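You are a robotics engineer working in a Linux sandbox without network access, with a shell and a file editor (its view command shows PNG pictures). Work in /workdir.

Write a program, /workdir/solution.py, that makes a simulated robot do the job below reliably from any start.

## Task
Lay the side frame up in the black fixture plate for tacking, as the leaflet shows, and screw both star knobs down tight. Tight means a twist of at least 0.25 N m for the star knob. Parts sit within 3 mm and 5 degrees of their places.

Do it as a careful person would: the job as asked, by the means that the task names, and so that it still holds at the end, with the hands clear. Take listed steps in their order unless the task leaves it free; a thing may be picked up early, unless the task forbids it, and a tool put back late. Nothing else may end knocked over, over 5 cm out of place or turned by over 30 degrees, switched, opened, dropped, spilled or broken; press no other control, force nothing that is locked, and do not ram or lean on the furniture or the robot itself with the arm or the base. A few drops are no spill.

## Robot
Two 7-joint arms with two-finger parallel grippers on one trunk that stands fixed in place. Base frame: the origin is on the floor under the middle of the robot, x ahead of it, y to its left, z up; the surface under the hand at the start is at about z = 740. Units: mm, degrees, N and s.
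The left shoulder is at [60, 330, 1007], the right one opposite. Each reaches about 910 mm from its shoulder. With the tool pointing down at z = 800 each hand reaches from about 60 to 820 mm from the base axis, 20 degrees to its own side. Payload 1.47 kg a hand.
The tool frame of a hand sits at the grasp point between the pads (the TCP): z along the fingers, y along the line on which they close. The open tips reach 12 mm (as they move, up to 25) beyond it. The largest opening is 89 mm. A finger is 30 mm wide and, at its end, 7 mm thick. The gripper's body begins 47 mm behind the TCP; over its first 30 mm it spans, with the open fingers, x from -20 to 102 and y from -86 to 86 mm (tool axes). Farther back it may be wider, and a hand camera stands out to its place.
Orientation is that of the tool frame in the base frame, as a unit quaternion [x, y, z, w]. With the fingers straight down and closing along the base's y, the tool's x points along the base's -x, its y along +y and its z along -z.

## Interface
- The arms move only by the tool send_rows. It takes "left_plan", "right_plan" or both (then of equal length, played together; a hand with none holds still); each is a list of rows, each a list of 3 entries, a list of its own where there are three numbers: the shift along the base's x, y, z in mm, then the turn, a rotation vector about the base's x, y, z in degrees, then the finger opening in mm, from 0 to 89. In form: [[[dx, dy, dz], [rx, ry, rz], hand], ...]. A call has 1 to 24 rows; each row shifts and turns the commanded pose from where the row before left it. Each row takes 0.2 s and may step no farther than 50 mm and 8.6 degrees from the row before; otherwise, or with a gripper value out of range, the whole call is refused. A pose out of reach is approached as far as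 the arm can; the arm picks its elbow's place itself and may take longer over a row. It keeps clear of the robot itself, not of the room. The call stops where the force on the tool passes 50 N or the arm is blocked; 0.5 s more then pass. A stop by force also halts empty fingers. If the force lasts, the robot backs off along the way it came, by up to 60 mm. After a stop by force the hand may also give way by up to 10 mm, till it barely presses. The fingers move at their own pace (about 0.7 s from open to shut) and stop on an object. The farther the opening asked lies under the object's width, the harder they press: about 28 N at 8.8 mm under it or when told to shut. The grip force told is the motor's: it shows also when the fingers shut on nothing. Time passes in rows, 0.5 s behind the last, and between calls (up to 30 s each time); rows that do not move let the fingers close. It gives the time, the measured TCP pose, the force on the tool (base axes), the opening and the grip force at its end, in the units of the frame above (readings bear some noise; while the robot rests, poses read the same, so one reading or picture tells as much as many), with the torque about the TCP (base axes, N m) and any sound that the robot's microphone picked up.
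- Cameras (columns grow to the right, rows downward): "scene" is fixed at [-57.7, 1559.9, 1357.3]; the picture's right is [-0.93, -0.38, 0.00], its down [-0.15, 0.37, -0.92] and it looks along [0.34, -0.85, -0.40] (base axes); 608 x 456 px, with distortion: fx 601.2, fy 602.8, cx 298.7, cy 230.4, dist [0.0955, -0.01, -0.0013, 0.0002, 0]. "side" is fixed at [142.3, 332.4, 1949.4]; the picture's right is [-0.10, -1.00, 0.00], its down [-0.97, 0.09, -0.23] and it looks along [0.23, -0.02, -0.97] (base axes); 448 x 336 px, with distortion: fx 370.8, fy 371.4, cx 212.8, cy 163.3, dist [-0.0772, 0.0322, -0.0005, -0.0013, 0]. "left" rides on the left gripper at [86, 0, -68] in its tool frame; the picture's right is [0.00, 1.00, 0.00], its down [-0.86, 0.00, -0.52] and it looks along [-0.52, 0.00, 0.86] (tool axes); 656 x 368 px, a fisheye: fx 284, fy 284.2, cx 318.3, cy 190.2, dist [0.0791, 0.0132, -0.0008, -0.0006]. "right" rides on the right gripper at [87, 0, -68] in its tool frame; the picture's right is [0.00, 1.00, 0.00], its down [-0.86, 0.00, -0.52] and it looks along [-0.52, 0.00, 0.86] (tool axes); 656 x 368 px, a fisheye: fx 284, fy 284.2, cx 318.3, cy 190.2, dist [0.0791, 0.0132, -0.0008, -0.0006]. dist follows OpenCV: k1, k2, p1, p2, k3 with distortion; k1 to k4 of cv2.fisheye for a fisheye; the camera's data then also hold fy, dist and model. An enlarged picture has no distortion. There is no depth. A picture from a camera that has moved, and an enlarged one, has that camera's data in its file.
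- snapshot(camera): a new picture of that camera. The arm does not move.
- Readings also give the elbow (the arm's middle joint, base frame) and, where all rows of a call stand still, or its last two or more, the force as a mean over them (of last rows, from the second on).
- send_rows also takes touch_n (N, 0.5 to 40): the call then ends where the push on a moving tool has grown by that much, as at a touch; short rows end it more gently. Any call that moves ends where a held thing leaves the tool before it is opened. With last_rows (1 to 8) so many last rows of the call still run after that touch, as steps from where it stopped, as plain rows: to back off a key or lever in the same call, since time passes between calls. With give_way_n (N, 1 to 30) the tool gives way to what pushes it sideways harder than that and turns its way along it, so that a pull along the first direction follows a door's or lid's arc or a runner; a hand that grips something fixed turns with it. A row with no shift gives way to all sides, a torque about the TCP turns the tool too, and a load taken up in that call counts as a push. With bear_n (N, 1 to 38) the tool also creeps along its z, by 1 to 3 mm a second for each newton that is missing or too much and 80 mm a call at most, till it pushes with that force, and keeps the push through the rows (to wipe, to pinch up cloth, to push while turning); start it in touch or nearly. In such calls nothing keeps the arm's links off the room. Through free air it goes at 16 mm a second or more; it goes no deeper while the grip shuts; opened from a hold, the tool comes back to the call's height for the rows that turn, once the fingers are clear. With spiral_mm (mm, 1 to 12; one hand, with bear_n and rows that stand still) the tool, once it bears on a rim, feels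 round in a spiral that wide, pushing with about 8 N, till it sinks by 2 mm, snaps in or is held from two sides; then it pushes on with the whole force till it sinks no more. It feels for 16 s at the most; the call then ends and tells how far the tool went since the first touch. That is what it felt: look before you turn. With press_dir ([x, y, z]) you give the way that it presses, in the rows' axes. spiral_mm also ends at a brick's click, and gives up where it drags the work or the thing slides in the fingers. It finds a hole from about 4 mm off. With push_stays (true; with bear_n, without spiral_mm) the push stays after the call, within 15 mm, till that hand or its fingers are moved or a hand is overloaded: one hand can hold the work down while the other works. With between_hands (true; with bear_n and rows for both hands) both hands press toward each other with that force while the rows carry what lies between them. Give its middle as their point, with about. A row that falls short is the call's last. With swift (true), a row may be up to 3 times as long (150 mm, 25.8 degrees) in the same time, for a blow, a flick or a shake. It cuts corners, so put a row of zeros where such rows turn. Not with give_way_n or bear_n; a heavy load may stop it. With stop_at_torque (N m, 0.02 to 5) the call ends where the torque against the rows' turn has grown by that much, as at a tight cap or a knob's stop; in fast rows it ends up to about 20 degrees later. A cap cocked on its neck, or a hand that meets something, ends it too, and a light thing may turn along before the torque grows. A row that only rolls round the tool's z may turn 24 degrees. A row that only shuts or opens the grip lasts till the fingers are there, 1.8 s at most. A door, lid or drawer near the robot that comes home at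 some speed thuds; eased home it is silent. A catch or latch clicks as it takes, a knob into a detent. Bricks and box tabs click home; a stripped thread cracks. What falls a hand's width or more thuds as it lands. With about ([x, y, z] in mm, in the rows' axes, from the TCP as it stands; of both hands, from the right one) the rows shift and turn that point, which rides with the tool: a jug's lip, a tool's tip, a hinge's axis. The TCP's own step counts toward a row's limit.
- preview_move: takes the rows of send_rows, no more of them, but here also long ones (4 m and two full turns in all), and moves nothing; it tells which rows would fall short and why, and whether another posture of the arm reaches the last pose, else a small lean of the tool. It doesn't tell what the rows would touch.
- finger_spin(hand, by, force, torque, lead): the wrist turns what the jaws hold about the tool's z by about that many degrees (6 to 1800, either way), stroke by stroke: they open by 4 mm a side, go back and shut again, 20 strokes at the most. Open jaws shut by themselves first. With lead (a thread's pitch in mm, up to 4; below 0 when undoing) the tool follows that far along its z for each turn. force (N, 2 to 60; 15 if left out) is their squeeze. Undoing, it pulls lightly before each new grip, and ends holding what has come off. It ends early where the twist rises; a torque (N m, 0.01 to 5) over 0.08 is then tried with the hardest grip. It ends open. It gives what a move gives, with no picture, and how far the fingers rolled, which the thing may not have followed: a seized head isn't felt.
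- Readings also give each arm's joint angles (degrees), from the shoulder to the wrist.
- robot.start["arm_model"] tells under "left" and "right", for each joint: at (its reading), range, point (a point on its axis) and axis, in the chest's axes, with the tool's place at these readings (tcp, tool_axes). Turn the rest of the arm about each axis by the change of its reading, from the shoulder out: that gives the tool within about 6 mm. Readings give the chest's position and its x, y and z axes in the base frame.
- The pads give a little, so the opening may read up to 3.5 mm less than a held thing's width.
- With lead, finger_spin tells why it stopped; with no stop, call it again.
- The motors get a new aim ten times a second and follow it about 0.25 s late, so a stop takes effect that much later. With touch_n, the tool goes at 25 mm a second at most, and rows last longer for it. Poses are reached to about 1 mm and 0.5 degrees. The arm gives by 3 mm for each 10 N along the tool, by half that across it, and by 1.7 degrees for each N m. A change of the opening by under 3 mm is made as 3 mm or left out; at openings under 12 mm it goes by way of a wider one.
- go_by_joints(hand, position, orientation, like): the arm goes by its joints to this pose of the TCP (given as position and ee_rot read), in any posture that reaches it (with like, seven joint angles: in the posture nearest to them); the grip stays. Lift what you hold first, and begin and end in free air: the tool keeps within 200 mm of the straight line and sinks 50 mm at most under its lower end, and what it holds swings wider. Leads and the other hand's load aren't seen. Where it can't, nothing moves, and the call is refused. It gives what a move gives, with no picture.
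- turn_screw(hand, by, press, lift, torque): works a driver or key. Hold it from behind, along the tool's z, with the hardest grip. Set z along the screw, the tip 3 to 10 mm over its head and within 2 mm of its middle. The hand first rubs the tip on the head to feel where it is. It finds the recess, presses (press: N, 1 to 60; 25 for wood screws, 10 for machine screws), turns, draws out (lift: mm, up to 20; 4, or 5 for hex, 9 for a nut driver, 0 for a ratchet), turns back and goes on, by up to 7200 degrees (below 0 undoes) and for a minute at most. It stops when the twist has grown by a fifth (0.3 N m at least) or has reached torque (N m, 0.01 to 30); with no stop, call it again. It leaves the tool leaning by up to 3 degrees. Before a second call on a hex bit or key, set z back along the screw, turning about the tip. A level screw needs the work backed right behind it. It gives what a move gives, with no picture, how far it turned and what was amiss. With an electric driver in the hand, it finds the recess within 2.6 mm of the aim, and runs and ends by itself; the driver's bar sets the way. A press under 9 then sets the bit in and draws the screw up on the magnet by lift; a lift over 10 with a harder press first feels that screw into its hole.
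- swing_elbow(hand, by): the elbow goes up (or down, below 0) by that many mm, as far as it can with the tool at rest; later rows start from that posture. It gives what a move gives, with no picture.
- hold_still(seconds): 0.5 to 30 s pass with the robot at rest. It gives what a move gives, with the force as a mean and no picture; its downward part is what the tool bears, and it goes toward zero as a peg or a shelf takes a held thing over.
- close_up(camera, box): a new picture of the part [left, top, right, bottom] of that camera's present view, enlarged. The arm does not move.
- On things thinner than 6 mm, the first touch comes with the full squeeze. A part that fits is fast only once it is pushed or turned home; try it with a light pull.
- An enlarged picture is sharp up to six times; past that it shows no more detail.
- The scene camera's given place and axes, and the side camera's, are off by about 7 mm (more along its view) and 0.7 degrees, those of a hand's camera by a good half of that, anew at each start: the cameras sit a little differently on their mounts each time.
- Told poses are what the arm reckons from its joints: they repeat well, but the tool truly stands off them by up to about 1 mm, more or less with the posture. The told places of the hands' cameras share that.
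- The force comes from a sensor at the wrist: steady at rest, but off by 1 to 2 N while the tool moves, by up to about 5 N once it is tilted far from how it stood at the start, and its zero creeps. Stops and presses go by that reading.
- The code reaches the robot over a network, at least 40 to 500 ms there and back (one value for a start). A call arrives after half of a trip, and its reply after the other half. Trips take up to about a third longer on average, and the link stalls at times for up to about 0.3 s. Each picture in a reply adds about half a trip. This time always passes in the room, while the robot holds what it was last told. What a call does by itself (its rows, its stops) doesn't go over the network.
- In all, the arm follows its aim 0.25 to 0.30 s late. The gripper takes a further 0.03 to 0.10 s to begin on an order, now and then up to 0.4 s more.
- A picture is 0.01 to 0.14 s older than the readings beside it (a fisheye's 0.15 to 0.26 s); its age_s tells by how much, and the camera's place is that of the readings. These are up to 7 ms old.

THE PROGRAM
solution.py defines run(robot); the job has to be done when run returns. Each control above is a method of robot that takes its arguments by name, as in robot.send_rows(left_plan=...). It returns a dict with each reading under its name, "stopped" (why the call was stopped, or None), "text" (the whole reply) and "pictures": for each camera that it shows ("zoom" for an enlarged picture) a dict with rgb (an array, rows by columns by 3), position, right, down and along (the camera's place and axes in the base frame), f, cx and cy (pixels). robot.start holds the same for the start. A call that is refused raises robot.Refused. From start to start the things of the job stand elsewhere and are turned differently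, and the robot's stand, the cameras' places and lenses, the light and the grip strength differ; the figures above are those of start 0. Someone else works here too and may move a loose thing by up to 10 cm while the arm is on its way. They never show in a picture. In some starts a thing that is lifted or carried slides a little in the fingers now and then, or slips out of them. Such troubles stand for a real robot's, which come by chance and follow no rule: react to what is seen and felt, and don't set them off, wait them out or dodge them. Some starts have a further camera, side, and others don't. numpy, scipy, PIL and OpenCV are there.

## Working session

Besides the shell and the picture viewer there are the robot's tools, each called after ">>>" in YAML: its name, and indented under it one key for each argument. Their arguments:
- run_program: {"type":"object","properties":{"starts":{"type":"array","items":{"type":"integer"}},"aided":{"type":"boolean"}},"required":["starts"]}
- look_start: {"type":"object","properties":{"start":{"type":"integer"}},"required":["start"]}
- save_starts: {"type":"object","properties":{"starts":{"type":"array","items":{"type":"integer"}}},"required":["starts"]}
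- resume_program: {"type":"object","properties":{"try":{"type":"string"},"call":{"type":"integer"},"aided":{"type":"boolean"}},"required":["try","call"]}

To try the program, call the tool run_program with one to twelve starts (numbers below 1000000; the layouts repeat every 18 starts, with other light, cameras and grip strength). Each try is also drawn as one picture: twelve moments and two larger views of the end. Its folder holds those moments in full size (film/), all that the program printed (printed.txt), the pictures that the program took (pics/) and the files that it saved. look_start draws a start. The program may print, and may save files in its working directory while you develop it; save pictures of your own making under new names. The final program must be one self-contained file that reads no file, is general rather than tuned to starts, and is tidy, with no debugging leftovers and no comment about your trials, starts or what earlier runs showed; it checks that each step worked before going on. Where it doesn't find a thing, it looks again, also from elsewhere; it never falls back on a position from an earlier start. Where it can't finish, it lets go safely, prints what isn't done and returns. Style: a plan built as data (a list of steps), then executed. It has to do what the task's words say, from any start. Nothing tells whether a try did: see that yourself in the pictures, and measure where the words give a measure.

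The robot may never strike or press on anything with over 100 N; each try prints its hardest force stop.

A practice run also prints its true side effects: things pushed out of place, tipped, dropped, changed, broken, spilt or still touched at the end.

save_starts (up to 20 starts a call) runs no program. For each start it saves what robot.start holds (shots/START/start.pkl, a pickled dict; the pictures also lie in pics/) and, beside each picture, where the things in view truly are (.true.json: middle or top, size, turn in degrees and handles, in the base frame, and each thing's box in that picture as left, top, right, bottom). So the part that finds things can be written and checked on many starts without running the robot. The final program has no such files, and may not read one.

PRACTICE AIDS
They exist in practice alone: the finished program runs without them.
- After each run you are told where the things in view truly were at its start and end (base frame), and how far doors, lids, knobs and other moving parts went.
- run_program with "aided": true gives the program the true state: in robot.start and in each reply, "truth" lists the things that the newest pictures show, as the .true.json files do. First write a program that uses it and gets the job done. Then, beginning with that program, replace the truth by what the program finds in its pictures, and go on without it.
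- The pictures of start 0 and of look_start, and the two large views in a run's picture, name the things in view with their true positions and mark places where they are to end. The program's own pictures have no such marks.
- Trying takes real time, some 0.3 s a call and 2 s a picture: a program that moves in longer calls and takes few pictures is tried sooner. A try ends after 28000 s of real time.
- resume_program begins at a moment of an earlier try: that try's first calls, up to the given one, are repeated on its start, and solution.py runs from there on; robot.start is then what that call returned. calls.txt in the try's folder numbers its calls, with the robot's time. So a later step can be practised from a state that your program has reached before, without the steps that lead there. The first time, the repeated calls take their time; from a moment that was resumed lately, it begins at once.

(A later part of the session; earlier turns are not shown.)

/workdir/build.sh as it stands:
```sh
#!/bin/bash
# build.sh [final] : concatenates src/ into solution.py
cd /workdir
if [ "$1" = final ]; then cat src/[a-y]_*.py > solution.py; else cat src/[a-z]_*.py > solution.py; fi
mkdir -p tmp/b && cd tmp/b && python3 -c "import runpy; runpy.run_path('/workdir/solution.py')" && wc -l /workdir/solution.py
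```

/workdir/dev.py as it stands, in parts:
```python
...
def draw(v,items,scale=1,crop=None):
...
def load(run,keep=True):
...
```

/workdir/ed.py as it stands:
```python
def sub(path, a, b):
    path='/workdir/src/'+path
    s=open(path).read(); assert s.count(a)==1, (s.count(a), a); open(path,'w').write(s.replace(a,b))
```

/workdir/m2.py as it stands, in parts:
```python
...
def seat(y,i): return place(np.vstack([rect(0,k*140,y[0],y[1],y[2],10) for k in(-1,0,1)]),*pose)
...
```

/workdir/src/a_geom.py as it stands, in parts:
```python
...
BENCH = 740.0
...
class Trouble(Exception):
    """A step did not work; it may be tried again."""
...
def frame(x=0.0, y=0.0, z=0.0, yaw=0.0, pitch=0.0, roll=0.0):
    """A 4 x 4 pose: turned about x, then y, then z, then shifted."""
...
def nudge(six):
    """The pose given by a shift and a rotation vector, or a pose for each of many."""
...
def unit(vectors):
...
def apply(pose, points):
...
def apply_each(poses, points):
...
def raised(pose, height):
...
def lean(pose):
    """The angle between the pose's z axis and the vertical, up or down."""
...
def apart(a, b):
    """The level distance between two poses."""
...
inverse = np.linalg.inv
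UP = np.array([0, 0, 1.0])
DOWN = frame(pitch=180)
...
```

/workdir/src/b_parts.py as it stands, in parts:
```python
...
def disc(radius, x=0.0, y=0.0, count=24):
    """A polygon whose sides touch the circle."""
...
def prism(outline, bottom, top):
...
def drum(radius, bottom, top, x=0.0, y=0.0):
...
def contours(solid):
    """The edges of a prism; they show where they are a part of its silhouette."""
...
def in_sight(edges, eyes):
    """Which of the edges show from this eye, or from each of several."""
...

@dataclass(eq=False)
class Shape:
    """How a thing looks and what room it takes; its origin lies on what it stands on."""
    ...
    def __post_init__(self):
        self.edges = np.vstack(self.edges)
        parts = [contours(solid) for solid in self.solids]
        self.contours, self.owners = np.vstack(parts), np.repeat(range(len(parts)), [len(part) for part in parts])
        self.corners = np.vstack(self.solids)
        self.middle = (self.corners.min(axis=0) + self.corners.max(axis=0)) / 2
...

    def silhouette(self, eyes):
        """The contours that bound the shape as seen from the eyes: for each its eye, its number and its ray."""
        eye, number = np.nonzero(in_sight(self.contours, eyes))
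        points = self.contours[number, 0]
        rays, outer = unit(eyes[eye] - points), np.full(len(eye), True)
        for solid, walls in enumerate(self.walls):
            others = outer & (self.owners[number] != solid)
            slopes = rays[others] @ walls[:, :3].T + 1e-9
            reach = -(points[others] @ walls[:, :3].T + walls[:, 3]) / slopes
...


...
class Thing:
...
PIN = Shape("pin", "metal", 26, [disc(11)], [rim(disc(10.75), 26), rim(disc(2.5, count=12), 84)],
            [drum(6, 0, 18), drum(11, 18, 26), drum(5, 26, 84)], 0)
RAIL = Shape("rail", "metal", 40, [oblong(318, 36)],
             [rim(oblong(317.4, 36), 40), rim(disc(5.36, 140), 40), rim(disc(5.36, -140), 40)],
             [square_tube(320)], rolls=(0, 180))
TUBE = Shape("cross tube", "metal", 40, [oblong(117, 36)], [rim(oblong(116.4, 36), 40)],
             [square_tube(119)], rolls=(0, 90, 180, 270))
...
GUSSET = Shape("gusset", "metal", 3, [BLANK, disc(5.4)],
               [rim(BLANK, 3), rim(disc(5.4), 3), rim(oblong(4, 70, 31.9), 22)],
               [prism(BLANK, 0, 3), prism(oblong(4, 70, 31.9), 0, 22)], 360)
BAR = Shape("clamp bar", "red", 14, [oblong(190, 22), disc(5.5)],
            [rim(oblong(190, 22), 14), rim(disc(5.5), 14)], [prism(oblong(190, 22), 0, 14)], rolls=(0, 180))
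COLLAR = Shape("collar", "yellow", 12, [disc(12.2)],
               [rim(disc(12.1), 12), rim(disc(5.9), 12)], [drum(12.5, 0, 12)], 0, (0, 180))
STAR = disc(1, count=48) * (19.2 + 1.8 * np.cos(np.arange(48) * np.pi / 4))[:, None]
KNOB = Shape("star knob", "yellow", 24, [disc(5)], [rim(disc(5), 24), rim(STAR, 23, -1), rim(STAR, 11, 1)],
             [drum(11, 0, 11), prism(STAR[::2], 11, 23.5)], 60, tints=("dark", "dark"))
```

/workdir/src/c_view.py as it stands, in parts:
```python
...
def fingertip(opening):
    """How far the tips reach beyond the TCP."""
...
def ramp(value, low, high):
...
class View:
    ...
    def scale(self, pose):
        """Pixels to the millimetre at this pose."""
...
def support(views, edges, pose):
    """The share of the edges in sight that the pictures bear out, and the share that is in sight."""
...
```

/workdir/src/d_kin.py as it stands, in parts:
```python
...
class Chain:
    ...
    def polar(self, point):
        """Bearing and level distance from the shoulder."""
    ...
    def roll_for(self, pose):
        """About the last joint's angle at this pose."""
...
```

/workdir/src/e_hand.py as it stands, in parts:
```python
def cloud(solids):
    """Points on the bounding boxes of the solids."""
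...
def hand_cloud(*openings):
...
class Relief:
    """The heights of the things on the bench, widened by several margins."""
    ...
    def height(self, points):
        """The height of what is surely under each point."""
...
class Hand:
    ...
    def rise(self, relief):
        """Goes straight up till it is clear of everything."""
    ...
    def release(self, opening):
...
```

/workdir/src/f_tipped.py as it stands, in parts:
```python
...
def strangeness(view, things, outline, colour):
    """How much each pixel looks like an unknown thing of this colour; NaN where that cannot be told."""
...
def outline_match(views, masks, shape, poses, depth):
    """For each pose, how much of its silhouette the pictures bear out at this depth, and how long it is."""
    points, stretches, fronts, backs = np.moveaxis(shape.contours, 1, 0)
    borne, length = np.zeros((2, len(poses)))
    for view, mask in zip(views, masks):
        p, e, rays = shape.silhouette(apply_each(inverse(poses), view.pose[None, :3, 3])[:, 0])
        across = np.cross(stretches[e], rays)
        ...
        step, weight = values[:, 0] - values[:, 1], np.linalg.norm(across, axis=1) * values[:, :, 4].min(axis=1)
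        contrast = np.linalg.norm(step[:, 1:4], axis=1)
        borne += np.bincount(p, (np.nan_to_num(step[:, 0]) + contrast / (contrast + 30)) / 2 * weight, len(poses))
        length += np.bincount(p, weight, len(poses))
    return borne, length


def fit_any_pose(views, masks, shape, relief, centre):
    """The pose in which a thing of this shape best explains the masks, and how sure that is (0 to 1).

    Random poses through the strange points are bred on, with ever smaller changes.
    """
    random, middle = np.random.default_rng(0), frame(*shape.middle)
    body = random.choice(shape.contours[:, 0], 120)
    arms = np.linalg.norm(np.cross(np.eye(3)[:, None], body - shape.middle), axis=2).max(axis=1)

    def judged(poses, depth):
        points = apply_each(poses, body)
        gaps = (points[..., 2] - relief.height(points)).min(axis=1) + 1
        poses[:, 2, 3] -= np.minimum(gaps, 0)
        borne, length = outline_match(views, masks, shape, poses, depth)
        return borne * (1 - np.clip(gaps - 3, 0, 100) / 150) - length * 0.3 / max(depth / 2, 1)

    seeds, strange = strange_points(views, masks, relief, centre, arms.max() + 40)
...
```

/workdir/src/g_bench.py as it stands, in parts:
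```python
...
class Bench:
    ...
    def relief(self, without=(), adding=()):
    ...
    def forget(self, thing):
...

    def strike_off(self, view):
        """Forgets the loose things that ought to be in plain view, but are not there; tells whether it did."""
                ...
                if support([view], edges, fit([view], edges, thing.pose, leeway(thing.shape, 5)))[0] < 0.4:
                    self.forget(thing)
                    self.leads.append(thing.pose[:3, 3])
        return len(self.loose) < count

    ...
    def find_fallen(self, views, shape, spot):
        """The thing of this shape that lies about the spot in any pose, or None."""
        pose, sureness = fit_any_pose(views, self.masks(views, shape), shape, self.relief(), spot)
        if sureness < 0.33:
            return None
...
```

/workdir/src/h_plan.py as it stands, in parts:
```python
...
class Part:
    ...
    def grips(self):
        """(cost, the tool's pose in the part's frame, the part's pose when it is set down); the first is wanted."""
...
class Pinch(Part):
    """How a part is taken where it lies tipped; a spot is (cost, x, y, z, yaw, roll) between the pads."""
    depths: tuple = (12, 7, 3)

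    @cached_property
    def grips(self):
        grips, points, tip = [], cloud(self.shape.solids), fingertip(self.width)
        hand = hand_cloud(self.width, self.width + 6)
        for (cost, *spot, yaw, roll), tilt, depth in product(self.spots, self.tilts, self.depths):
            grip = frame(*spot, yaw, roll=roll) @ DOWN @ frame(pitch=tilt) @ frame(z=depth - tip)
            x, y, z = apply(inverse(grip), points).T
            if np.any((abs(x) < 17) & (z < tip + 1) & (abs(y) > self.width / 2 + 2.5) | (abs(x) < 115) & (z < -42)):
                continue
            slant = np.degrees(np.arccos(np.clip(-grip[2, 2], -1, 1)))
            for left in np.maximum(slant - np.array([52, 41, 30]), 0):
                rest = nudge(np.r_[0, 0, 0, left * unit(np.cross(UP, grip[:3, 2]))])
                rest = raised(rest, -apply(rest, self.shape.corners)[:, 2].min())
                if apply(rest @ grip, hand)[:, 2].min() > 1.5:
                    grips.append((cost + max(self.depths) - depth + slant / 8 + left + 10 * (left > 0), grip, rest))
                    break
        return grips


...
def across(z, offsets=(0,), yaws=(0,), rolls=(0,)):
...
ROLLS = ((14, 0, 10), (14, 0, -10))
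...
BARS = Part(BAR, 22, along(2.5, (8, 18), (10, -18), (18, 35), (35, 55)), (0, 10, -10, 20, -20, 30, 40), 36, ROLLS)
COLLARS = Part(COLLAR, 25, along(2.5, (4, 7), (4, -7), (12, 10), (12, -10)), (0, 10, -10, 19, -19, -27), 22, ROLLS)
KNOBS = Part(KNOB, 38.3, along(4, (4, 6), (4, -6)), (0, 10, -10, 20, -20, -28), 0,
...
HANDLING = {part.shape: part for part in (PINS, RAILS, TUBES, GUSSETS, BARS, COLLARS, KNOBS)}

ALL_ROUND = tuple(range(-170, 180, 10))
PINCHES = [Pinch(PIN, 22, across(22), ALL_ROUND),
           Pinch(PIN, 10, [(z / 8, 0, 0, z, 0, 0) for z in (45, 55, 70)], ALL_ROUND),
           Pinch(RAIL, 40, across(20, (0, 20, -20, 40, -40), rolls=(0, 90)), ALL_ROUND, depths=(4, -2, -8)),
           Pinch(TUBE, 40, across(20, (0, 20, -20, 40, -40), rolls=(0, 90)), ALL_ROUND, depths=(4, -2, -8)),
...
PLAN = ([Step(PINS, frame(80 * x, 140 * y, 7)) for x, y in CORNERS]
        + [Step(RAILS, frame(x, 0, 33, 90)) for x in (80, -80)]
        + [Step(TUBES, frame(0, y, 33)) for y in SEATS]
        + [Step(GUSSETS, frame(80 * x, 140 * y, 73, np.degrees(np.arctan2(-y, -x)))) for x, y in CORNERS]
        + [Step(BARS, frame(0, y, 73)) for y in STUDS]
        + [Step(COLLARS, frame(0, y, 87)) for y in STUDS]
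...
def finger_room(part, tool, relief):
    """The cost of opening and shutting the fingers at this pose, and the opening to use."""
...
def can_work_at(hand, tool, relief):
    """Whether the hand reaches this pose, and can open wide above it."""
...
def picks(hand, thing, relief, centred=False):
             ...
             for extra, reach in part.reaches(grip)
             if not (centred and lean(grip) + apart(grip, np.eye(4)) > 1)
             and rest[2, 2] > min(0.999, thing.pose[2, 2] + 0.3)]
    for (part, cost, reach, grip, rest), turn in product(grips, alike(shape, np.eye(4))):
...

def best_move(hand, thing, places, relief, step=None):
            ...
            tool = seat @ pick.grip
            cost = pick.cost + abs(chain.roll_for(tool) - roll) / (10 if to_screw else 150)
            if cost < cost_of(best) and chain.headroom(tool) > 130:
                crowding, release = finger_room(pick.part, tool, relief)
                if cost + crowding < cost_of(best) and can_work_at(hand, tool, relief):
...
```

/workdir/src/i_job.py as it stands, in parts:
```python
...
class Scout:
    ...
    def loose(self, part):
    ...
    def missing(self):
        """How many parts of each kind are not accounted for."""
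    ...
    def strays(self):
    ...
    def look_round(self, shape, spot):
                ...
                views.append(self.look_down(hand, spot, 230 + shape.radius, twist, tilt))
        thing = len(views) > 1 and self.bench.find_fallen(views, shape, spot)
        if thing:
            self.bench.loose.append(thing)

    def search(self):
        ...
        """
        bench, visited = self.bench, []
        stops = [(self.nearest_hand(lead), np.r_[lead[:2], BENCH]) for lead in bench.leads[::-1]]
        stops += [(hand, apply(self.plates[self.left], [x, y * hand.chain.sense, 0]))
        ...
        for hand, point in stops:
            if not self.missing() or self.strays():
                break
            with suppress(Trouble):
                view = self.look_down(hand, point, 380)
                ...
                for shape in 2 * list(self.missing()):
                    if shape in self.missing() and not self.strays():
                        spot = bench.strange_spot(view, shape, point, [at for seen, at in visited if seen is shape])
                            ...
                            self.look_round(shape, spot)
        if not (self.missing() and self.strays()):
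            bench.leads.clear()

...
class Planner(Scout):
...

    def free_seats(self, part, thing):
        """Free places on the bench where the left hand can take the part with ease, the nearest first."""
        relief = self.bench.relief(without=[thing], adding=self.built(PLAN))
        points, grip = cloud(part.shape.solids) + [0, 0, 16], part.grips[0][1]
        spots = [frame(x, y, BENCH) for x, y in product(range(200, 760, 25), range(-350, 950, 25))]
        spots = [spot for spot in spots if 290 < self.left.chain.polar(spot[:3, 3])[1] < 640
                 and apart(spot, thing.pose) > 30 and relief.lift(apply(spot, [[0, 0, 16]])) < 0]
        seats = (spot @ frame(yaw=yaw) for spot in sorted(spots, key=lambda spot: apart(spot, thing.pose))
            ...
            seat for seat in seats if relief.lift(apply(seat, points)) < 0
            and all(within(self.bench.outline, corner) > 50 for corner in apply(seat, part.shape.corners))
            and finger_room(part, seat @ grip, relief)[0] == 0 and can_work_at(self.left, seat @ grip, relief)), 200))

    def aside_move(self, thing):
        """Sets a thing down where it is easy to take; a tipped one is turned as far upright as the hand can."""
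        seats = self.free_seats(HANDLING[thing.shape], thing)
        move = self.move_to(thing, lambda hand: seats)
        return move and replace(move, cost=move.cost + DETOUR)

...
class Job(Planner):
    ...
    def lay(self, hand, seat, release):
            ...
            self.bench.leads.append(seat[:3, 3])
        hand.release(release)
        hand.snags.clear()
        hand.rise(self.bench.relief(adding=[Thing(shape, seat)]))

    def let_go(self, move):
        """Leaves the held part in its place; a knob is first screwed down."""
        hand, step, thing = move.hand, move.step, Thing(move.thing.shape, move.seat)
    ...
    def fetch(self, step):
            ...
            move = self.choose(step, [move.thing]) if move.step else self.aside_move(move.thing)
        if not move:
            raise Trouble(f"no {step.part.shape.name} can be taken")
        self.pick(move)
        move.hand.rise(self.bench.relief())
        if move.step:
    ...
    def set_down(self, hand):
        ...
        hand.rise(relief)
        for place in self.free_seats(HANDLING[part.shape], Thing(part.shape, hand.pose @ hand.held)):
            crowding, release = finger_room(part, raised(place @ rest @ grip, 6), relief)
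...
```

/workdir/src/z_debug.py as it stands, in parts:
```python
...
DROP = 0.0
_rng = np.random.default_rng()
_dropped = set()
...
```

```bash
cd /workdir && cp -r src tmp/src_v3 && cat > tmp/e1.py <<'E'
from ed import sub
sub('b_parts.py','''        parts = [contours(solid) for solid in self.solids]
        self.contours, self.owners = np.vstack(parts), np.repeat(range(len(parts)), [len(part) for part in parts])
''','''        parts = [self.edges] + [contours(solid) for solid in self.solids]
        self.lines = np.vstack(parts)
        self.owners = np.repeat(np.arange(len(parts)) - 1, [len(part) for part in parts])
        self.points = self.lines[self.owners >= 0, 0]
''')
sub('b_parts.py','''    def silhouette(self, eyes):
        """The contours that bound the shape as seen from the eyes: for each its eye, its number and its ray."""
        eye, number = np.nonzero(in_sight(self.contours, eyes))
        points = self.contours[number, 0]
        rays, outer = unit(eyes[eye] - points), np.full(len(eye), True)
        for solid, walls in enumerate(self.walls):
            others = outer & (self.owners[number] != solid)
''','''    def drawing(self, eyes):
        """The edges and the silhouette as seen from the eyes: for each line its eye, its number and its ray."""
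        eye, number = np.nonzero(in_sight(self.lines, eyes))
        points, owners = self.lines[number, 0], self.owners[number]
        rays, outer = unit(eyes[eye] - points), np.full(len(eye), True)
        for solid, walls in enumerate(self.walls):
            others = outer & (owners >= 0) & (owners != solid)
''')
sub('f_tipped.py','''    """For each pose, how much of its silhouette the pictures bear out at this depth, and how long it is."""
    points, stretches, fronts, backs = np.moveaxis(shape.contours, 1, 0)
''','''    """For each pose, how much of its lines the pictures bear out at this depth, and how long they are."""
    points, stretches, fronts, backs = np.moveaxis(shape.lines, 1, 0)
''')
sub('f_tipped.py','shape.silhouette(apply_each','shape.drawing(apply_each')
sub('f_tipped.py','''        contrast = np.linalg.norm(step[:, 1:4], axis=1)
        borne += np.bincount(p, (np.nan_to_num(step[:, 0]) + contrast / (contrast + 30)) / 2 * weight, len(poses))
''','''        contrast = 1 - 30 / (30 + np.linalg.norm(step[:, 1:4], axis=1))
        parting = np.where(shape.owners[e] < 0, 0.6 * contrast, np.nan_to_num(step[:, 0]))
        borne += np.bincount(p, (parting + contrast) / 2 * weight, len(poses))
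''')
sub('f_tipped.py','random.choice(shape.contours[:, 0], 120)','random.permutation(shape.points)[:150]')
sub('f_tipped.py','''        gaps = (points[..., 2] - relief.height(points)).min(axis=1) + 1
        poses[:, 2, 3] -= np.minimum(gaps, 0)
        borne, length = outline_match(views, masks, shape, poses, depth)
        return borne * (1 - np.clip(gaps - 3, 0, 100) / 150) - length * 0.3 / max(depth / 2, 1)
''','''        gaps = points[..., 2] - relief.height(points) + 1
        lifts = np.maximum(-gaps.min(axis=1), 0)
        sides = (points - apply_each(poses, shape.middle[None]))[..., :2] @ disc(1, count=8).T > -4
        sag = np.where(sides, gaps[..., None], 100).min(axis=1).max(axis=1) + lifts
        poses[:, 2, 3] += lifts
        borne, length = outline_match(views, masks, shape, poses, depth)
        return borne * (1 - 0.3 * ramp(sag, 2 + depth, 15 + 4 * depth)) - length * 0.3 / max(depth / 2, 1)
''')
sub('f_tipped.py','''    Random poses through the strange points are bred on, with ever smaller changes.
''','''    Random poses through the strange points are bred on, with ever smaller changes. A pose
    counts for less if the thing would sag to some side before it met a support.
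''')
sub('h_plan.py','''        grips, points, tip = [], cloud(self.shape.solids), fingertip(self.width)
        hand = hand_cloud(self.width, self.width + 6)
        for (cost, *spot, yaw, roll), tilt, depth in product(self.spots, self.tilts, self.depths):
            grip = frame(*spot, yaw, roll=roll) @ DOWN @ frame(pitch=tilt) @ frame(z=depth - tip)
            x, y, z = apply(inverse(grip), points).T
''','''        grips, tip, hand = [], fingertip(self.width), hand_cloud(self.width, self.width + 6)
        for (cost, *spot, yaw, roll), tilt, depth, side in product(self.spots, self.tilts, self.depths, self.sides):
            grip = frame(*spot, yaw, roll=roll) @ DOWN @ frame(pitch=tilt) @ frame(side, 0, depth - tip)
            x, y, z = apply(inverse(grip), self.shape.points).T
            cost += max(self.depths) - depth + abs(side) / 2
''')
sub('h_plan.py','grips.append((cost + max(self.depths) - depth + slant / 8','grips.append((cost + slant / 8')
sub('h_plan.py','''    depths: tuple = (12, 7, 3)
''','''    depths: tuple = (12, 7, 3)     # how far the fingertips reach beyond the spot
    sides: tuple = (0, 10, -10)    # how far the pads' middle lies beside it
''')
sub('h_plan.py','''(0, 10, -10, 19, -19, -27), 22, ROLLS)''','''(0, 10, -10, 19, -19, -27), 22)''')
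sub('h_plan.py','''           Pinch(PIN, 10, [(z / 8, 0, 0, z, 0, 0) for z in (45, 55, 70)], ALL_ROUND),
''','''           Pinch(PIN, 10, [(z / 8, 0, 0, z, 0, 0) for z in (35, 45, 55, 70)], ALL_ROUND),
           Pinch(PIN, 12, [(10, 0, 0, 8, 0, 0)], ALL_ROUND),
''')
E
python tmp/e1.py; grep -n "contours\b" src/*.py
cat > t24.py <<'E'
# offline: refit recorded fallen things, draw overlays.  t24.py RUN:k ...
__n2=__name__; __name__='x'
exec(open('/workdir/t22.py').read())
def sil(shape,p,v): return shape.lines[shape.drawing(apply(inverse(p),v.pose[None,:3,3]))[1]]
def case(run,k,refit=True):
    name,nums,centre,things,outline,pose,s,tr=fallen(run)[k]
    V=load(run); views=[mk(V[n]) for n in nums]; shape=SH[name]; things=[Thing(SH[n],p) for n,p in things]
    masks=[strangeness(v,things,outline,shape.tints[0]) for v in views]
    t=time.time()
    if refit: pose,s=fit_any_pose(views,masks,shape,Relief(things,outline),centre)
    mid=apply(pose,shape.middle); t_=min(tr,key=lambda t:np.linalg.norm(np.array(t["centre"])-mid),default={})
    print(run,k,name,round(time.time()-t),'s sure',round(s,2),mid,pose[:3,2],'|',t_.get('name'),t_.get('centre'),t_.get('tilt'))
    a=[draw(v,[(sil(shape,pose,v),pose)],min(3,220/(2*shape.radius*v.scale(pose)) if shape is not PIN else 1.2),260) for v in views]
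    while len(a)<4: a.append(np.zeros_like(a[0]))
    return np.hstack(a[:4])
if __n2=='__main__':
    cv2.imwrite('tmp/a.png',np.vstack([case(a.split(':')[0],int(a.split(':')[1]),not a.endswith(':')) for a in sys.argv[1:]]))
E
python t24.py 018_start2:0 018_start2:1 018_start3:0 018_start3:1 018_start8:0; python t22.py 018_start8 0; python t22.py 018_start3 1
```

```text
src/b_parts.py:50:def contours(solid):
src/b_parts.py:88:        parts = [self.edges] + [contours(solid) for solid in self.solids]
018_start2 0 collar 3 s sure 0.27 [287.76 126.5  770.74] [0.18 0.   0.98] | locating pin [375.0, 110.0, 789.0] 0
018_start2 1 collar 3 s sure 0.67 [280.39 -23.74 746.2 ] [-0.01 -0.01  1.  ] | locating pin [375.0, 110.0, 789.0] 0
018_start3 0 star knob 5 s sure 0.5 [454.62  -6.22 751.63] [ 0.01 -0.04  1.  ] | clamp bar [528.0, 33.0, 747.0] 0
018_start3 1 star knob 5 s sure 0.52 [ 386.05 -244.03  758.18] [-0.86  0.52  0.05] | short cross tube [467.0, -141.0, 760.0] 0
018_start8 0 pin 5 s sure 0.47 [556.08 120.58 774.29] [ 0.99  0.12 -0.13] | locating pin [556.0, 121.0, 774.0] 97
[[  0.13  -0.09   0.99 514.79]
 [ -0.96  -0.28   0.1  116.13]
 [  0.27  -0.96  -0.12 778.93]
 [  0.     0.     0.     1.  ]]
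pin 225
pin 673
pin 46
rail 762
cross tube 2358
gusset 478
clamp bar 926
clamp bar 792
collar 91
star knob 502
left 3 1.5119671821594238
99.2 [ 593  124  793 -174    3] 21 48 [-41   0  73   0  52]
138.1 [ 519  117  802 -174   33] 23 78 [ 3  0 30  0 52]
145.6 [ 520  111  801 -176   36] 23 78 [ 3  0 30  0 52]
right 3 0.6681029796600342
99.3 [ 593  124  793 -174    3] 21 48 [-41   0  73   0  52]
138.1 [ 519  117  802 -174   33] 23 78 [ 3  0 30  0 52]
146.2 [ 518  123  801 -172   36] 23 78 [ 3  0 30  0 52]
200
(np.float64(113.3124721828167), array([ 593,  124,  793, -174,    3]), array([616, -25, 813, 180,  52]))
[[   0.49   -0.09   -0.87  396.35]
 [   0.87    0.01    0.49 -249.44]
 [  -0.03   -1.      0.08  757.19]
 [   0.      0.      0.      1.  ]]
pin 225
pin 673
pin 46
rail 762
cross tube 2358
gusset 478
clamp bar 926
clamp bar 792
collar 91
star knob 502
left 5 0.14604544639587402
17.0 [ 371 -235  771  151   45] 51 0 [-9 -5 30 30 40]
18.0 [ 371 -235  771  -29   45] 51 0 [ 9  5 30 30 40]
21.0 [ 369 -233  773  151   45] 51 0 [-12  -7  33  30  40]
22.0 [ 369 -233  773  -29   45] 51 0 [12  7 33 30 40]
22.0 [ 371 -235  776  -29   35] 51 0 [14  8 30 30 50]
right 5 0.14277386665344238
17.4 [ 371 -235  771  151   45] 51 0 [-9 -5 30 30 40]
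17.6 [ 371 -235  771  -29   45] 51 0 [ 9  5 30 30 40]
21.4 [ 369 -233  773  151   45] 51 0 [-12  -7  33  30  40]
21.6 [ 369 -233  773  -29   45] 51 0 [12  7 33 30 40]
21.7 [ 371 -235  776  -29   35] 51 0 [14  8 30 30 50]
200
(np.float64(31.022693257103636), array([ 371, -235,  771,  151,   45]), array([450, 611, 770, -90,  40]))
```

View /workdir/tmp/a.png

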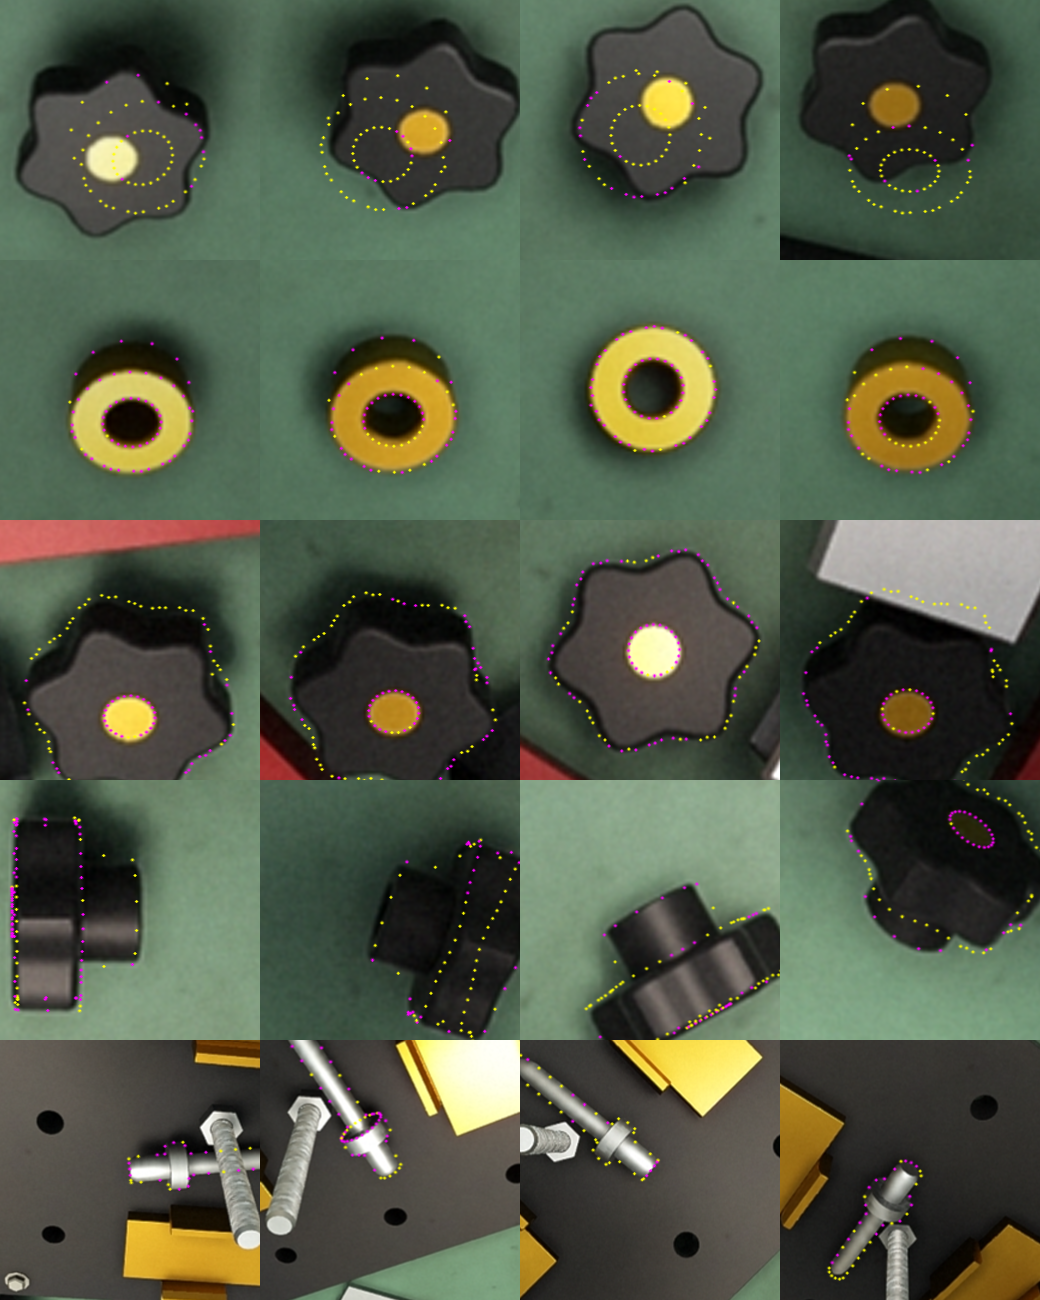

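```bash
cd /workdir && cat > tmp/e1.py <<'E'
from ed import sub
sub('b_parts.py','''[drum(11, 0, 11), prism(STAR[::2], 11, 23.5)], 60, tints=("dark", "dark"))''',
'''[drum(11, 0, 11), prism(STAR[::2], 11, 23.5), drum(6, 23.5, 24)], 60, tints=("dark", "dark", "yellow"))''')
sub('h_plan.py','''            for left in np.maximum(slant - np.array([52, 41, 30]), 0):
                rest = nudge(np.r_[0, 0, 0, left * unit(np.cross(UP, grip[:3, 2]))])
                rest = raised(rest, -apply(rest, self.shape.corners)[:, 2].min())
                if apply(rest @ grip, hand)[:, 2].min() > 1.5:
                    grips.append((cost + slant / 8 + left + 10 * (left > 0), grip, rest))
                    break
''','''            for left in self.leans:
                rest = nudge(np.r_[0, 0, 0, left * unit(np.cross(UP, grip[:3, 2]))])
                rest = raised(rest, -apply(rest, self.shape.corners)[:, 2].min())
                if abs(slant - left) < 52 and apply(rest @ grip, hand)[:, 2].min() > 1.5:
                    grips.append((cost + abs(slant - left) / 8 + left / 2, grip, rest))
                    break
''')
sub('h_plan.py','''    depths: tuple = (12, 7, 3) ''','''    tilts: tuple = tuple(range(-170, 180, 10))
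    leans: tuple = (0, 15, 30)     # how far from upright it may be set down
    depths: tuple = (12, 7, 3) ''')
sub('h_plan.py','''             if not (centred and lean(grip) + apart(grip, np.eye(4)) > 1)
             and rest[2, 2] > min(0.999, thing.pose[2, 2] + 0.3)]''','''             if not (centred and lean(grip) + apart(grip, np.eye(4)) > 1)]''')
s=open('src/h_plan.py').read()
a=s.index('ALL_ROUND = '); b=s.index('@dataclass(eq=False)\nclass Step')
s=s[:a]+'''PINCHES = [Pinch(PIN, 22, across(22), leans=(0, 97)),
           Pinch(PIN, 10, [(z / 8, 0, 0, z, 0, 0) for z in (35, 45, 55, 70)], leans=(0, 97)),
           Pinch(PIN, 12, [(10, 0, 0, 8, 0, 0)], leans=(97,)),
           Pinch(RAIL, 40, across(20, (0, 20, -20, 40, -40), rolls=(0, 90)), depths=(4, -2, -8), sides=(0,)),
           Pinch(TUBE, 40, across(20, (0, 20, -20, 40, -40), rolls=(0, 90)), depths=(4, -2, -8), sides=(0,)),
           Pinch(GUSSET, 4, [(abs(y) / 5, 31.9, y, 18, yaw, 0) for y in (0, 20, -20) for yaw in (90, -90)]),
           Pinch(BAR, 22, across(7, (0, 20, -20, 40, -40, 60, -60)), depths=(8, 4, 1), sides=(0,)),
           Pinch(BAR, 14, across(7, (0, 20, -20, 40, -40), rolls=(90,)), depths=(4, 0, -4), sides=(0,)),
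           Pinch(COLLAR, 25, across(6)),
           Pinch(KNOB, 40, across(17, yaws=(0, 30)), leans=(0, 15, 48, 90))]


'''+s[b:]
open('src/h_plan.py','w').write(s)
sub('h_plan.py','''            cost = pick.cost + abs(chain.roll_for(tool) - roll) / (10 if to_screw else 150)
''','''            cost = pick.cost + abs(chain.roll_for(tool) - roll) / (10 if to_screw else 150)
            cost += 0 if step else apart(seat, thing.pose) / 100
''')
sub('i_job.py','''        thing = len(views) > 1 and self.bench.find_fallen(views, shape, spot)
        if thing:
            self.bench.loose.append(thing)
''','''        if len(views) > 1:
            self.take_stock(views)
            thing = shape in self.missing() and self.bench.find_fallen(views, shape, spot)
            if thing:
                self.bench.loose.append(thing)
''')
sub('i_job.py','''        bench, visited = self.bench, []
''','''        bench, visited, strays = self.bench, [], self.strays()
''')
sub('i_job.py','''            if not self.missing() or self.strays():
                break
''','''            if not self.missing() or self.strays() != strays:
                break
''')
sub('i_job.py','''if shape in self.missing() and not self.strays():''','''if shape in self.missing() and self.strays() == strays:''')
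sub('i_job.py','''        if not (self.missing() and self.strays()):
''','''        if not self.missing() or self.strays() == strays:
''')
sub('i_job.py','''        if not move:
            raise Trouble(f"no {step''','''        if not move:
            for thing in self.strays():
                self.bench.lose(thing)
            raise Trouble(f"no {step''')
sub('g_bench.py','''    def strike_off(self, view):''','''    def lose(self, thing):
        """Forgets a thing, so that it is looked for anew from where it was."""
        self.forget(thing)
        self.leads.append(apply(thing.pose, thing.shape.middle))

    def strike_off(self, view):''')
sub('g_bench.py','''                    self.forget(thing)
                    self.leads.append(thing.pose[:3, 3])
''','''                    self.lose(thing)
''')
sub('f_tipped.py','np.random.default_rng(0)','np.random.default_rng()')
sub('g_bench.py','sureness < 0.33','sureness < 0.35')
E
python tmp/e1.py;  python t22.py 018_start8 0 | tail -12; python t22.py 018_start3 1 | tail -3
cat > t25.py <<'E'
# offline: for tipped things in the open, how often is there an uprighting move
__name__='x'
exec(open('/workdir/t22.py').read())
j,t=state('018_start3',1); j.bench.loose=[]
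for shape,lean_ in ((PIN,97),(KNOB,48),(KNOB,90),(KNOB,180),(COLLAR,90),(BAR,-90),(RAIL,-90),(TUBE,90)):
  for xy in ((300,450),(600,550),(350,-50),(650,-150)):
    res=[]
    t0=time.time()
    for yaw in range(0,360,60):
        p=frame(*xy,0,yaw,pitch=max(lean_,0),roll=max(-lean_,0)); p=raised(p,BENCH-apply(p,shape.corners)[:,2].min())
        m=j.aside_move(Thing(shape,p,tipped=True))
        res.append(m and f"{m.hand.side[0]}{m.cost:.0f}/{lean(m.seat):.0f}")
    print(shape.name,lean_,xy,res,round((time.time()-t0)/6,1),flush=True)
E
timeout 550 python t25.py
```

```text
71.0 [512 116 795   6   3] 23 83 [-3  0 32  0  3]
71.4 [ 512  116  795 -174    3] 23 83 [ 3  0 32  0  3]
73.5 [515 116 797   6   7] 23 83 [ 0  0 33  0  7]
74.0 [525 117 798   6   3] 28 83 [11  0 34  0  3]
right 5 0.424588680267334
70.0 [526 117 794   6   3] 28 83 [11  0 30  0  3]
71.0 [512 116 795   6   3] 23 83 [-3  0 32  0  3]
71.4 [ 512  116  795 -174    3] 23 83 [ 3  0 32  0  3]
73.4 [515 116 797   6   7] 23 83 [ 0  0 33  0  7]
74.0 [525 117 798   6   3] 28 83 [11  0 34  0  3]
200
(np.float64(85.19292507741355), array([526, 117, 794,   6,   3]), array([411, 125, 770,   0,   3]))
21.7 [ 371 -235  776  -29   35] 51 0 [14  8 30 30 50]
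200
(np.float64(32.122521634001465), array([ 371, -235,  771,  151,   45]), array([ 366, -230,  770,   30,   40]))
pin 97 (300, 450) ['l69/83', 'l47/0', 'l47/0', 'l69/83', 'l69/83', 'l47/0'] 1.7
pin 97 (600, 550) ['l69/83', 'l69/83', 'l42/0', 'l69/83', 'l69/83', 'l69/83'] 1.6
pin 97 (350, -50) ['l42/0', 'l69/83', 'r50/0', 'l41/0', 'l42/0', 'r50/0'] 2.7
pin 97 (650, -150) ['r78/83', 'r91/83', None, 'l51/0', 'r59/0', 'r57/0'] 1.9
star knob 48 (300, 450) ['l26/0', 'l21/0', 'l21/0', 'l28/0', 'l28/0', 'l21/0'] 1.5
star knob 48 (600, 550) ['l26/0', 'l26/0', 'l21/0', 'l21/0', 'l21/0', 'l22/0'] 1.3
star knob 48 (350, -50) ['l21/0', 'l21/0', 'l25/0', 'l21/0', 'l21/0', 'l20/0'] 2.1
star knob 48 (650, -150) ['r35/0', 'r58/0', 'r68/15', None, 'r63/0', None] 1.4
star knob 90 (300, 450) ['l37/15', 'l36/0', 'l36/0', 'l63/90', 'r46/15', 'l36/0'] 1.0
star knob 90 (600, 550) ['l44/48', 'l37/15', 'l32/0', 'l36/0', 'l37/15', 'l37/15'] 0.9
star knob 90 (350, -50) ['l32/0', 'l32/0', 'r40/0', 'l31/0', 'l32/0', 'l35/0'] 1.2
star knob 90 (650, -150) ['r58/48', None, None, None, None, None] 0.9
star knob 180 (300, 450) ['r94/90', 'r94/90', 'r94/90', 'r94/90', 'r94/90', 'r94/90'] 1.1
star knob 180 (600, 550) ['l85/90', 'l85/90', 'l85/90', 'l85/90', 'l85/90', 'l85/90'] 0.9
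star knob 180 (350, -50) ['l85/90', 'l85/90', 'l85/90', 'l85/90', 'l85/90', 'l85/90'] 1.3
star knob 180 (650, -150) [None, None, None, None, None, None] 1.0
collar 90 (300, 450) ['l48/30', 'l47/30', 'l47/30', None, 'r56/30', 'l47/30'] 0.9
collar 90 (600, 550) ['l47/30', 'l47/30', 'l47/30', 'l46/30', 'l46/30', 'l48/30'] 0.7
collar 90 (350, -50) ['l46/30', 'l47/30', 'r54/30', 'l47/30', 'l46/30', 'l46/30'] 0.9
collar 90 (650, -150) ['r61/30', None, None, None, None, None] 0.7
clamp bar -90 (300, 450) [None, None, None, None, None, None] 0.7
clamp bar -90 (600, 550) [None, None, None, None, None, None] 0.7
clamp bar -90 (350, -50) [None, None, None, None, None, None] 0.7
clamp bar -90 (650, -150) [None, None, None, None, None, None] 0.7
rail -90 (300, 450) [None, None, None, None, None, None] 0.8
rail -90 (600, 550) [None, None, None, None, None, None] 0.7
rail -90 (350, -50) [None, None, None, None, None, None] 0.9
rail -90 (650, -150) [None, None, None, None, None, None] 0.9
cross tube 90 (300, 450) ['l27/0', 'l27/0', 'l27/0', None, 'r38/0', 'l27/0'] 0.8
cross tube 90 (600, 550) ['l43/30', 'l43/30', 'l26/0', 'l27/0', 'l26/0', 'l27/0'] 0.8
cross tube 90 (350, -50) ['l26/0', 'l27/0', 'r34/0', 'l27/0', 'l26/0', 'l26/0'] 1.0
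cross tube 90 (650, -150) ['r52/30', 'r52/30', 'l27/0', 'l28/0', 'r35/0', 'r35/0'] 0.8
```

```bash
cd /workdir && cat > tmp/e1.py <<'E'
from ed import sub
sub('h_plan.py','leans: tuple = (0, 15, 30)     #','leans: tuple = (0, 20, 40)     #')
sub('h_plan.py','''            cost += 0 if step else apart(seat, thing.pose) / 100
''','''            if not step:  # a part that stays tipped is best taken up again if it points across the arm
                cost += apart(seat, thing.pose) / 100 + 30 * abs(seat[:2, 2] @ unit(seat[:2, 3] - chain.shoulder[:2]))
''')
sub('i_job.py','''    def free_seats(self, part, thing):
        """Free places on the bench where the left hand can take the part with ease, the nearest first."""
        relief = self.bench.relief(without=[thing], adding=self.built(PLAN))
        points, grip = cloud(part.shape.solids) + [0, 0, 16], part.grips[0][1]
        spots = [frame(x, y, BENCH) for x, y in product(range(200, 760, 25), range(-350, 950, 25))]
        spots = [spot for spot in spots if 290 < self.left.chain.polar(spot[:3, 3])[1] < 640
''','''    def free_seats(self, hand, thing):
        """Free places on the bench where this hand can take the thing with ease, the nearest first."""
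        part, relief = HANDLING[thing.shape], self.bench.relief(without=[thing], adding=self.built(PLAN))
        points, grip = cloud(part.shape.solids) + [0, 0, 16], part.grips[0][1]
        near, far, margin = (340, 540, 80) if thing.tipped else (290, 640, 50)
        spots = [frame(x, y, BENCH) for x, y in product(range(200, 760, 25), range(-500, 950, 25))]
        spots = [spot for spot in spots if near < hand.chain.polar(spot[:3, 3])[1] < far
''')
sub('i_job.py','''corner) > 50 for corner in apply(seat, part.shape.corners))
            and finger_room(part, seat @ grip, relief)[0] == 0 and can_work_at(self.left, seat @ grip, relief)), 200))''',
'''corner) > margin for corner in apply(seat, part.shape.corners))
            and finger_room(part, seat @ grip, relief)[0] == 0 and can_work_at(hand, seat @ grip, relief)), 200))''')
sub('i_job.py','''        """Sets a thing down where it is easy to take; a tipped one is turned as far upright as the hand can."""
        seats = self.free_seats(HANDLING[thing.shape], thing)
        move = self.move_to(thing, lambda hand: seats)
''','''        """Sets a thing down where the left hand takes it with ease; a tipped one is first turned upright."""
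        seats = lru_cache(lambda hand: self.free_seats(hand, thing))
        move = self.move_to(thing, lambda hand: seats(hand if thing.tipped else self.left))
''')
sub('i_job.py','self.free_seats(HANDLING[part.shape], Thing(part.shape, hand.pose @ hand.held))','self.free_seats(hand, Thing(part.shape, hand.pose @ hand.held))')
sub('i_job.py','''        hand.release(release)
        hand.snags.clear()
        hand.rise(self.bench.relief(adding=[Thing(shape, seat)]))
''','''        hand.release(release)
        hand.snags.clear()
        if abs(hand.pose[2, 1]) > 0.3:  # a finger is under the part
            hand.move(hand.pose @ frame(z=-30), 6)
        hand.rise(self.bench.relief(adding=[Thing(shape, seat)]))
''')
E
python tmp/e1.py; timeout 570 python t25.py
```

```text
pin 97 (300, 450) ['l70/83', 'l47/0', 'l47/0', 'l70/83', 'l70/83', 'l47/0'] 2.4
pin 97 (600, 550) ['l70/83', 'l70/83', 'l42/0', 'l70/83', 'l70/83', 'l70/83'] 2.3
pin 97 (350, -50) ['l42/0', 'l74/83', 'r50/0', 'l42/0', 'l42/0', 'r50/0'] 3.4
pin 97 (650, -150) ['r79/83', 'r92/83', None, 'l52/0', 'r58/0', 'r56/0'] 2.5
star knob 48 (300, 450) ['l26/0', 'l21/0', 'l22/0', 'l29/0', 'l28/0', 'l22/0'] 2.1
star knob 48 (600, 550) ['l26/0', 'l26/0', 'l21/0', 'l21/0', 'l21/0', 'l22/0'] 1.9
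star knob 48 (350, -50) ['l21/0', 'l21/0', 'l26/0', 'l21/0', 'l21/0', 'l21/0'] 2.7
star knob 48 (650, -150) ['r34/0', 'r58/0', 'r68/15', None, 'r63/0', None] 2.1
star knob 90 (300, 450) ['l38/15', 'l36/0', 'l37/0', 'l63/90', 'r49/0', 'l36/0'] 1.5
star knob 90 (600, 550) ['l45/48', 'l38/15', 'l32/0', 'l36/0', 'l37/15', 'l38/15'] 1.4
star knob 90 (350, -50) ['l32/0', 'l32/0', 'r40/0', 'l32/0', 'l32/0', 'l35/0'] 1.8
star knob 90 (650, -150) ['r59/48', None, None, None, None, None] 1.6
star knob 180 (300, 450) ['r99/90', 'r99/90', 'r99/90', 'r99/90', 'r99/90', 'r99/90'] 1.7
star knob 180 (600, 550) ['l86/90', 'l86/90', 'l86/90', 'l86/90', 'l86/90', 'l86/90'] 1.5
star knob 180 (350, -50) ['l91/90', 'l91/90', 'l91/90', 'l91/90', 'l91/90', 'l91/90'] 2.0
star knob 180 (650, -150) [None, None, None, None, None, None] 1.7
collar 90 (300, 450) ['l49/20', 'l49/20', 'l50/20', 'l68/40', 'r64/40', 'l49/20'] 1.8
collar 90 (600, 550) ['l48/20', 'l49/20', 'l49/20', 'l49/20', 'l49/20', 'l51/40'] 1.5
collar 90 (350, -50) ['l50/20', 'l50/20', 'l55/40', 'l50/20', 'l50/20', 'l50/20'] 1.9
collar 90 (650, -150) ['r66/40', None, None, None, None, None] 1.8
clamp bar -90 (300, 450) ['l44/40', 'l45/40', 'l46/40', 'l57/40', 'l53/40', 'l45/40'] 1.8
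clamp bar -90 (600, 550) ['l43/40', 'l43/40', 'l44/40', 'l45/40', 'l45/40', 'l44/40'] 1.6
clamp bar -90 (350, -50) ['l45/40', 'l46/40', 'r53/40', 'l45/40', 'l45/40', 'l44/40'] 2.0
clamp bar -90 (650, -150) ['r59/40', 'r78/40', 'r68/40', 'l62/40', None, 'r71/40'] 1.7
rail -90 (300, 450) ['l46/40', 'l46/40', 'l47/40', 'l50/40', 'l49/40', 'l47/40'] 1.3
rail -90 (600, 550) ['l44/40', 'l44/40', 'l45/40', 'l46/40', 'l45/40', 'l45/40'] 1.3
rail -90 (350, -50) ['l50/40', 'l51/40', 'r54/40', 'l51/40', 'l50/40', 'l49/40'] 1.6
rail -90 (650, -150) ['r59/40', 'r63/40', 'r64/40', 'l61/40', 'r65/40', 'r63/40'] 1.4
cross tube 90 (300, 450) ['l27/0', 'l27/0', 'l27/0', 'l43/40', 'r40/0', 'l28/0'] 1.8
cross tube 90 (600, 550) ['l40/20', 'l41/20', 'l27/0', 'l27/0', 'l26/0', 'l27/0'] 1.6
cross tube 90 (350, -50) ['l27/0', 'l27/0', 'r34/0', 'l27/0', 'l26/0', 'l26/0'] 2.1
cross tube 90 (650, -150) ['l50/40', 'r51/40', 'l28/0', 'l28/0', 'r35/0', 'r35/0'] 1.7
```

```bash
cd /workdir && sed -i 's/^DROP = .*/DROP = 0.3/' src/z_debug.py && ./build.sh && python -c "import solution" && rm -f trace.txt views.pkl fits.pkl fallen.pkl
```

```text
1849 /workdir/solution.py
```

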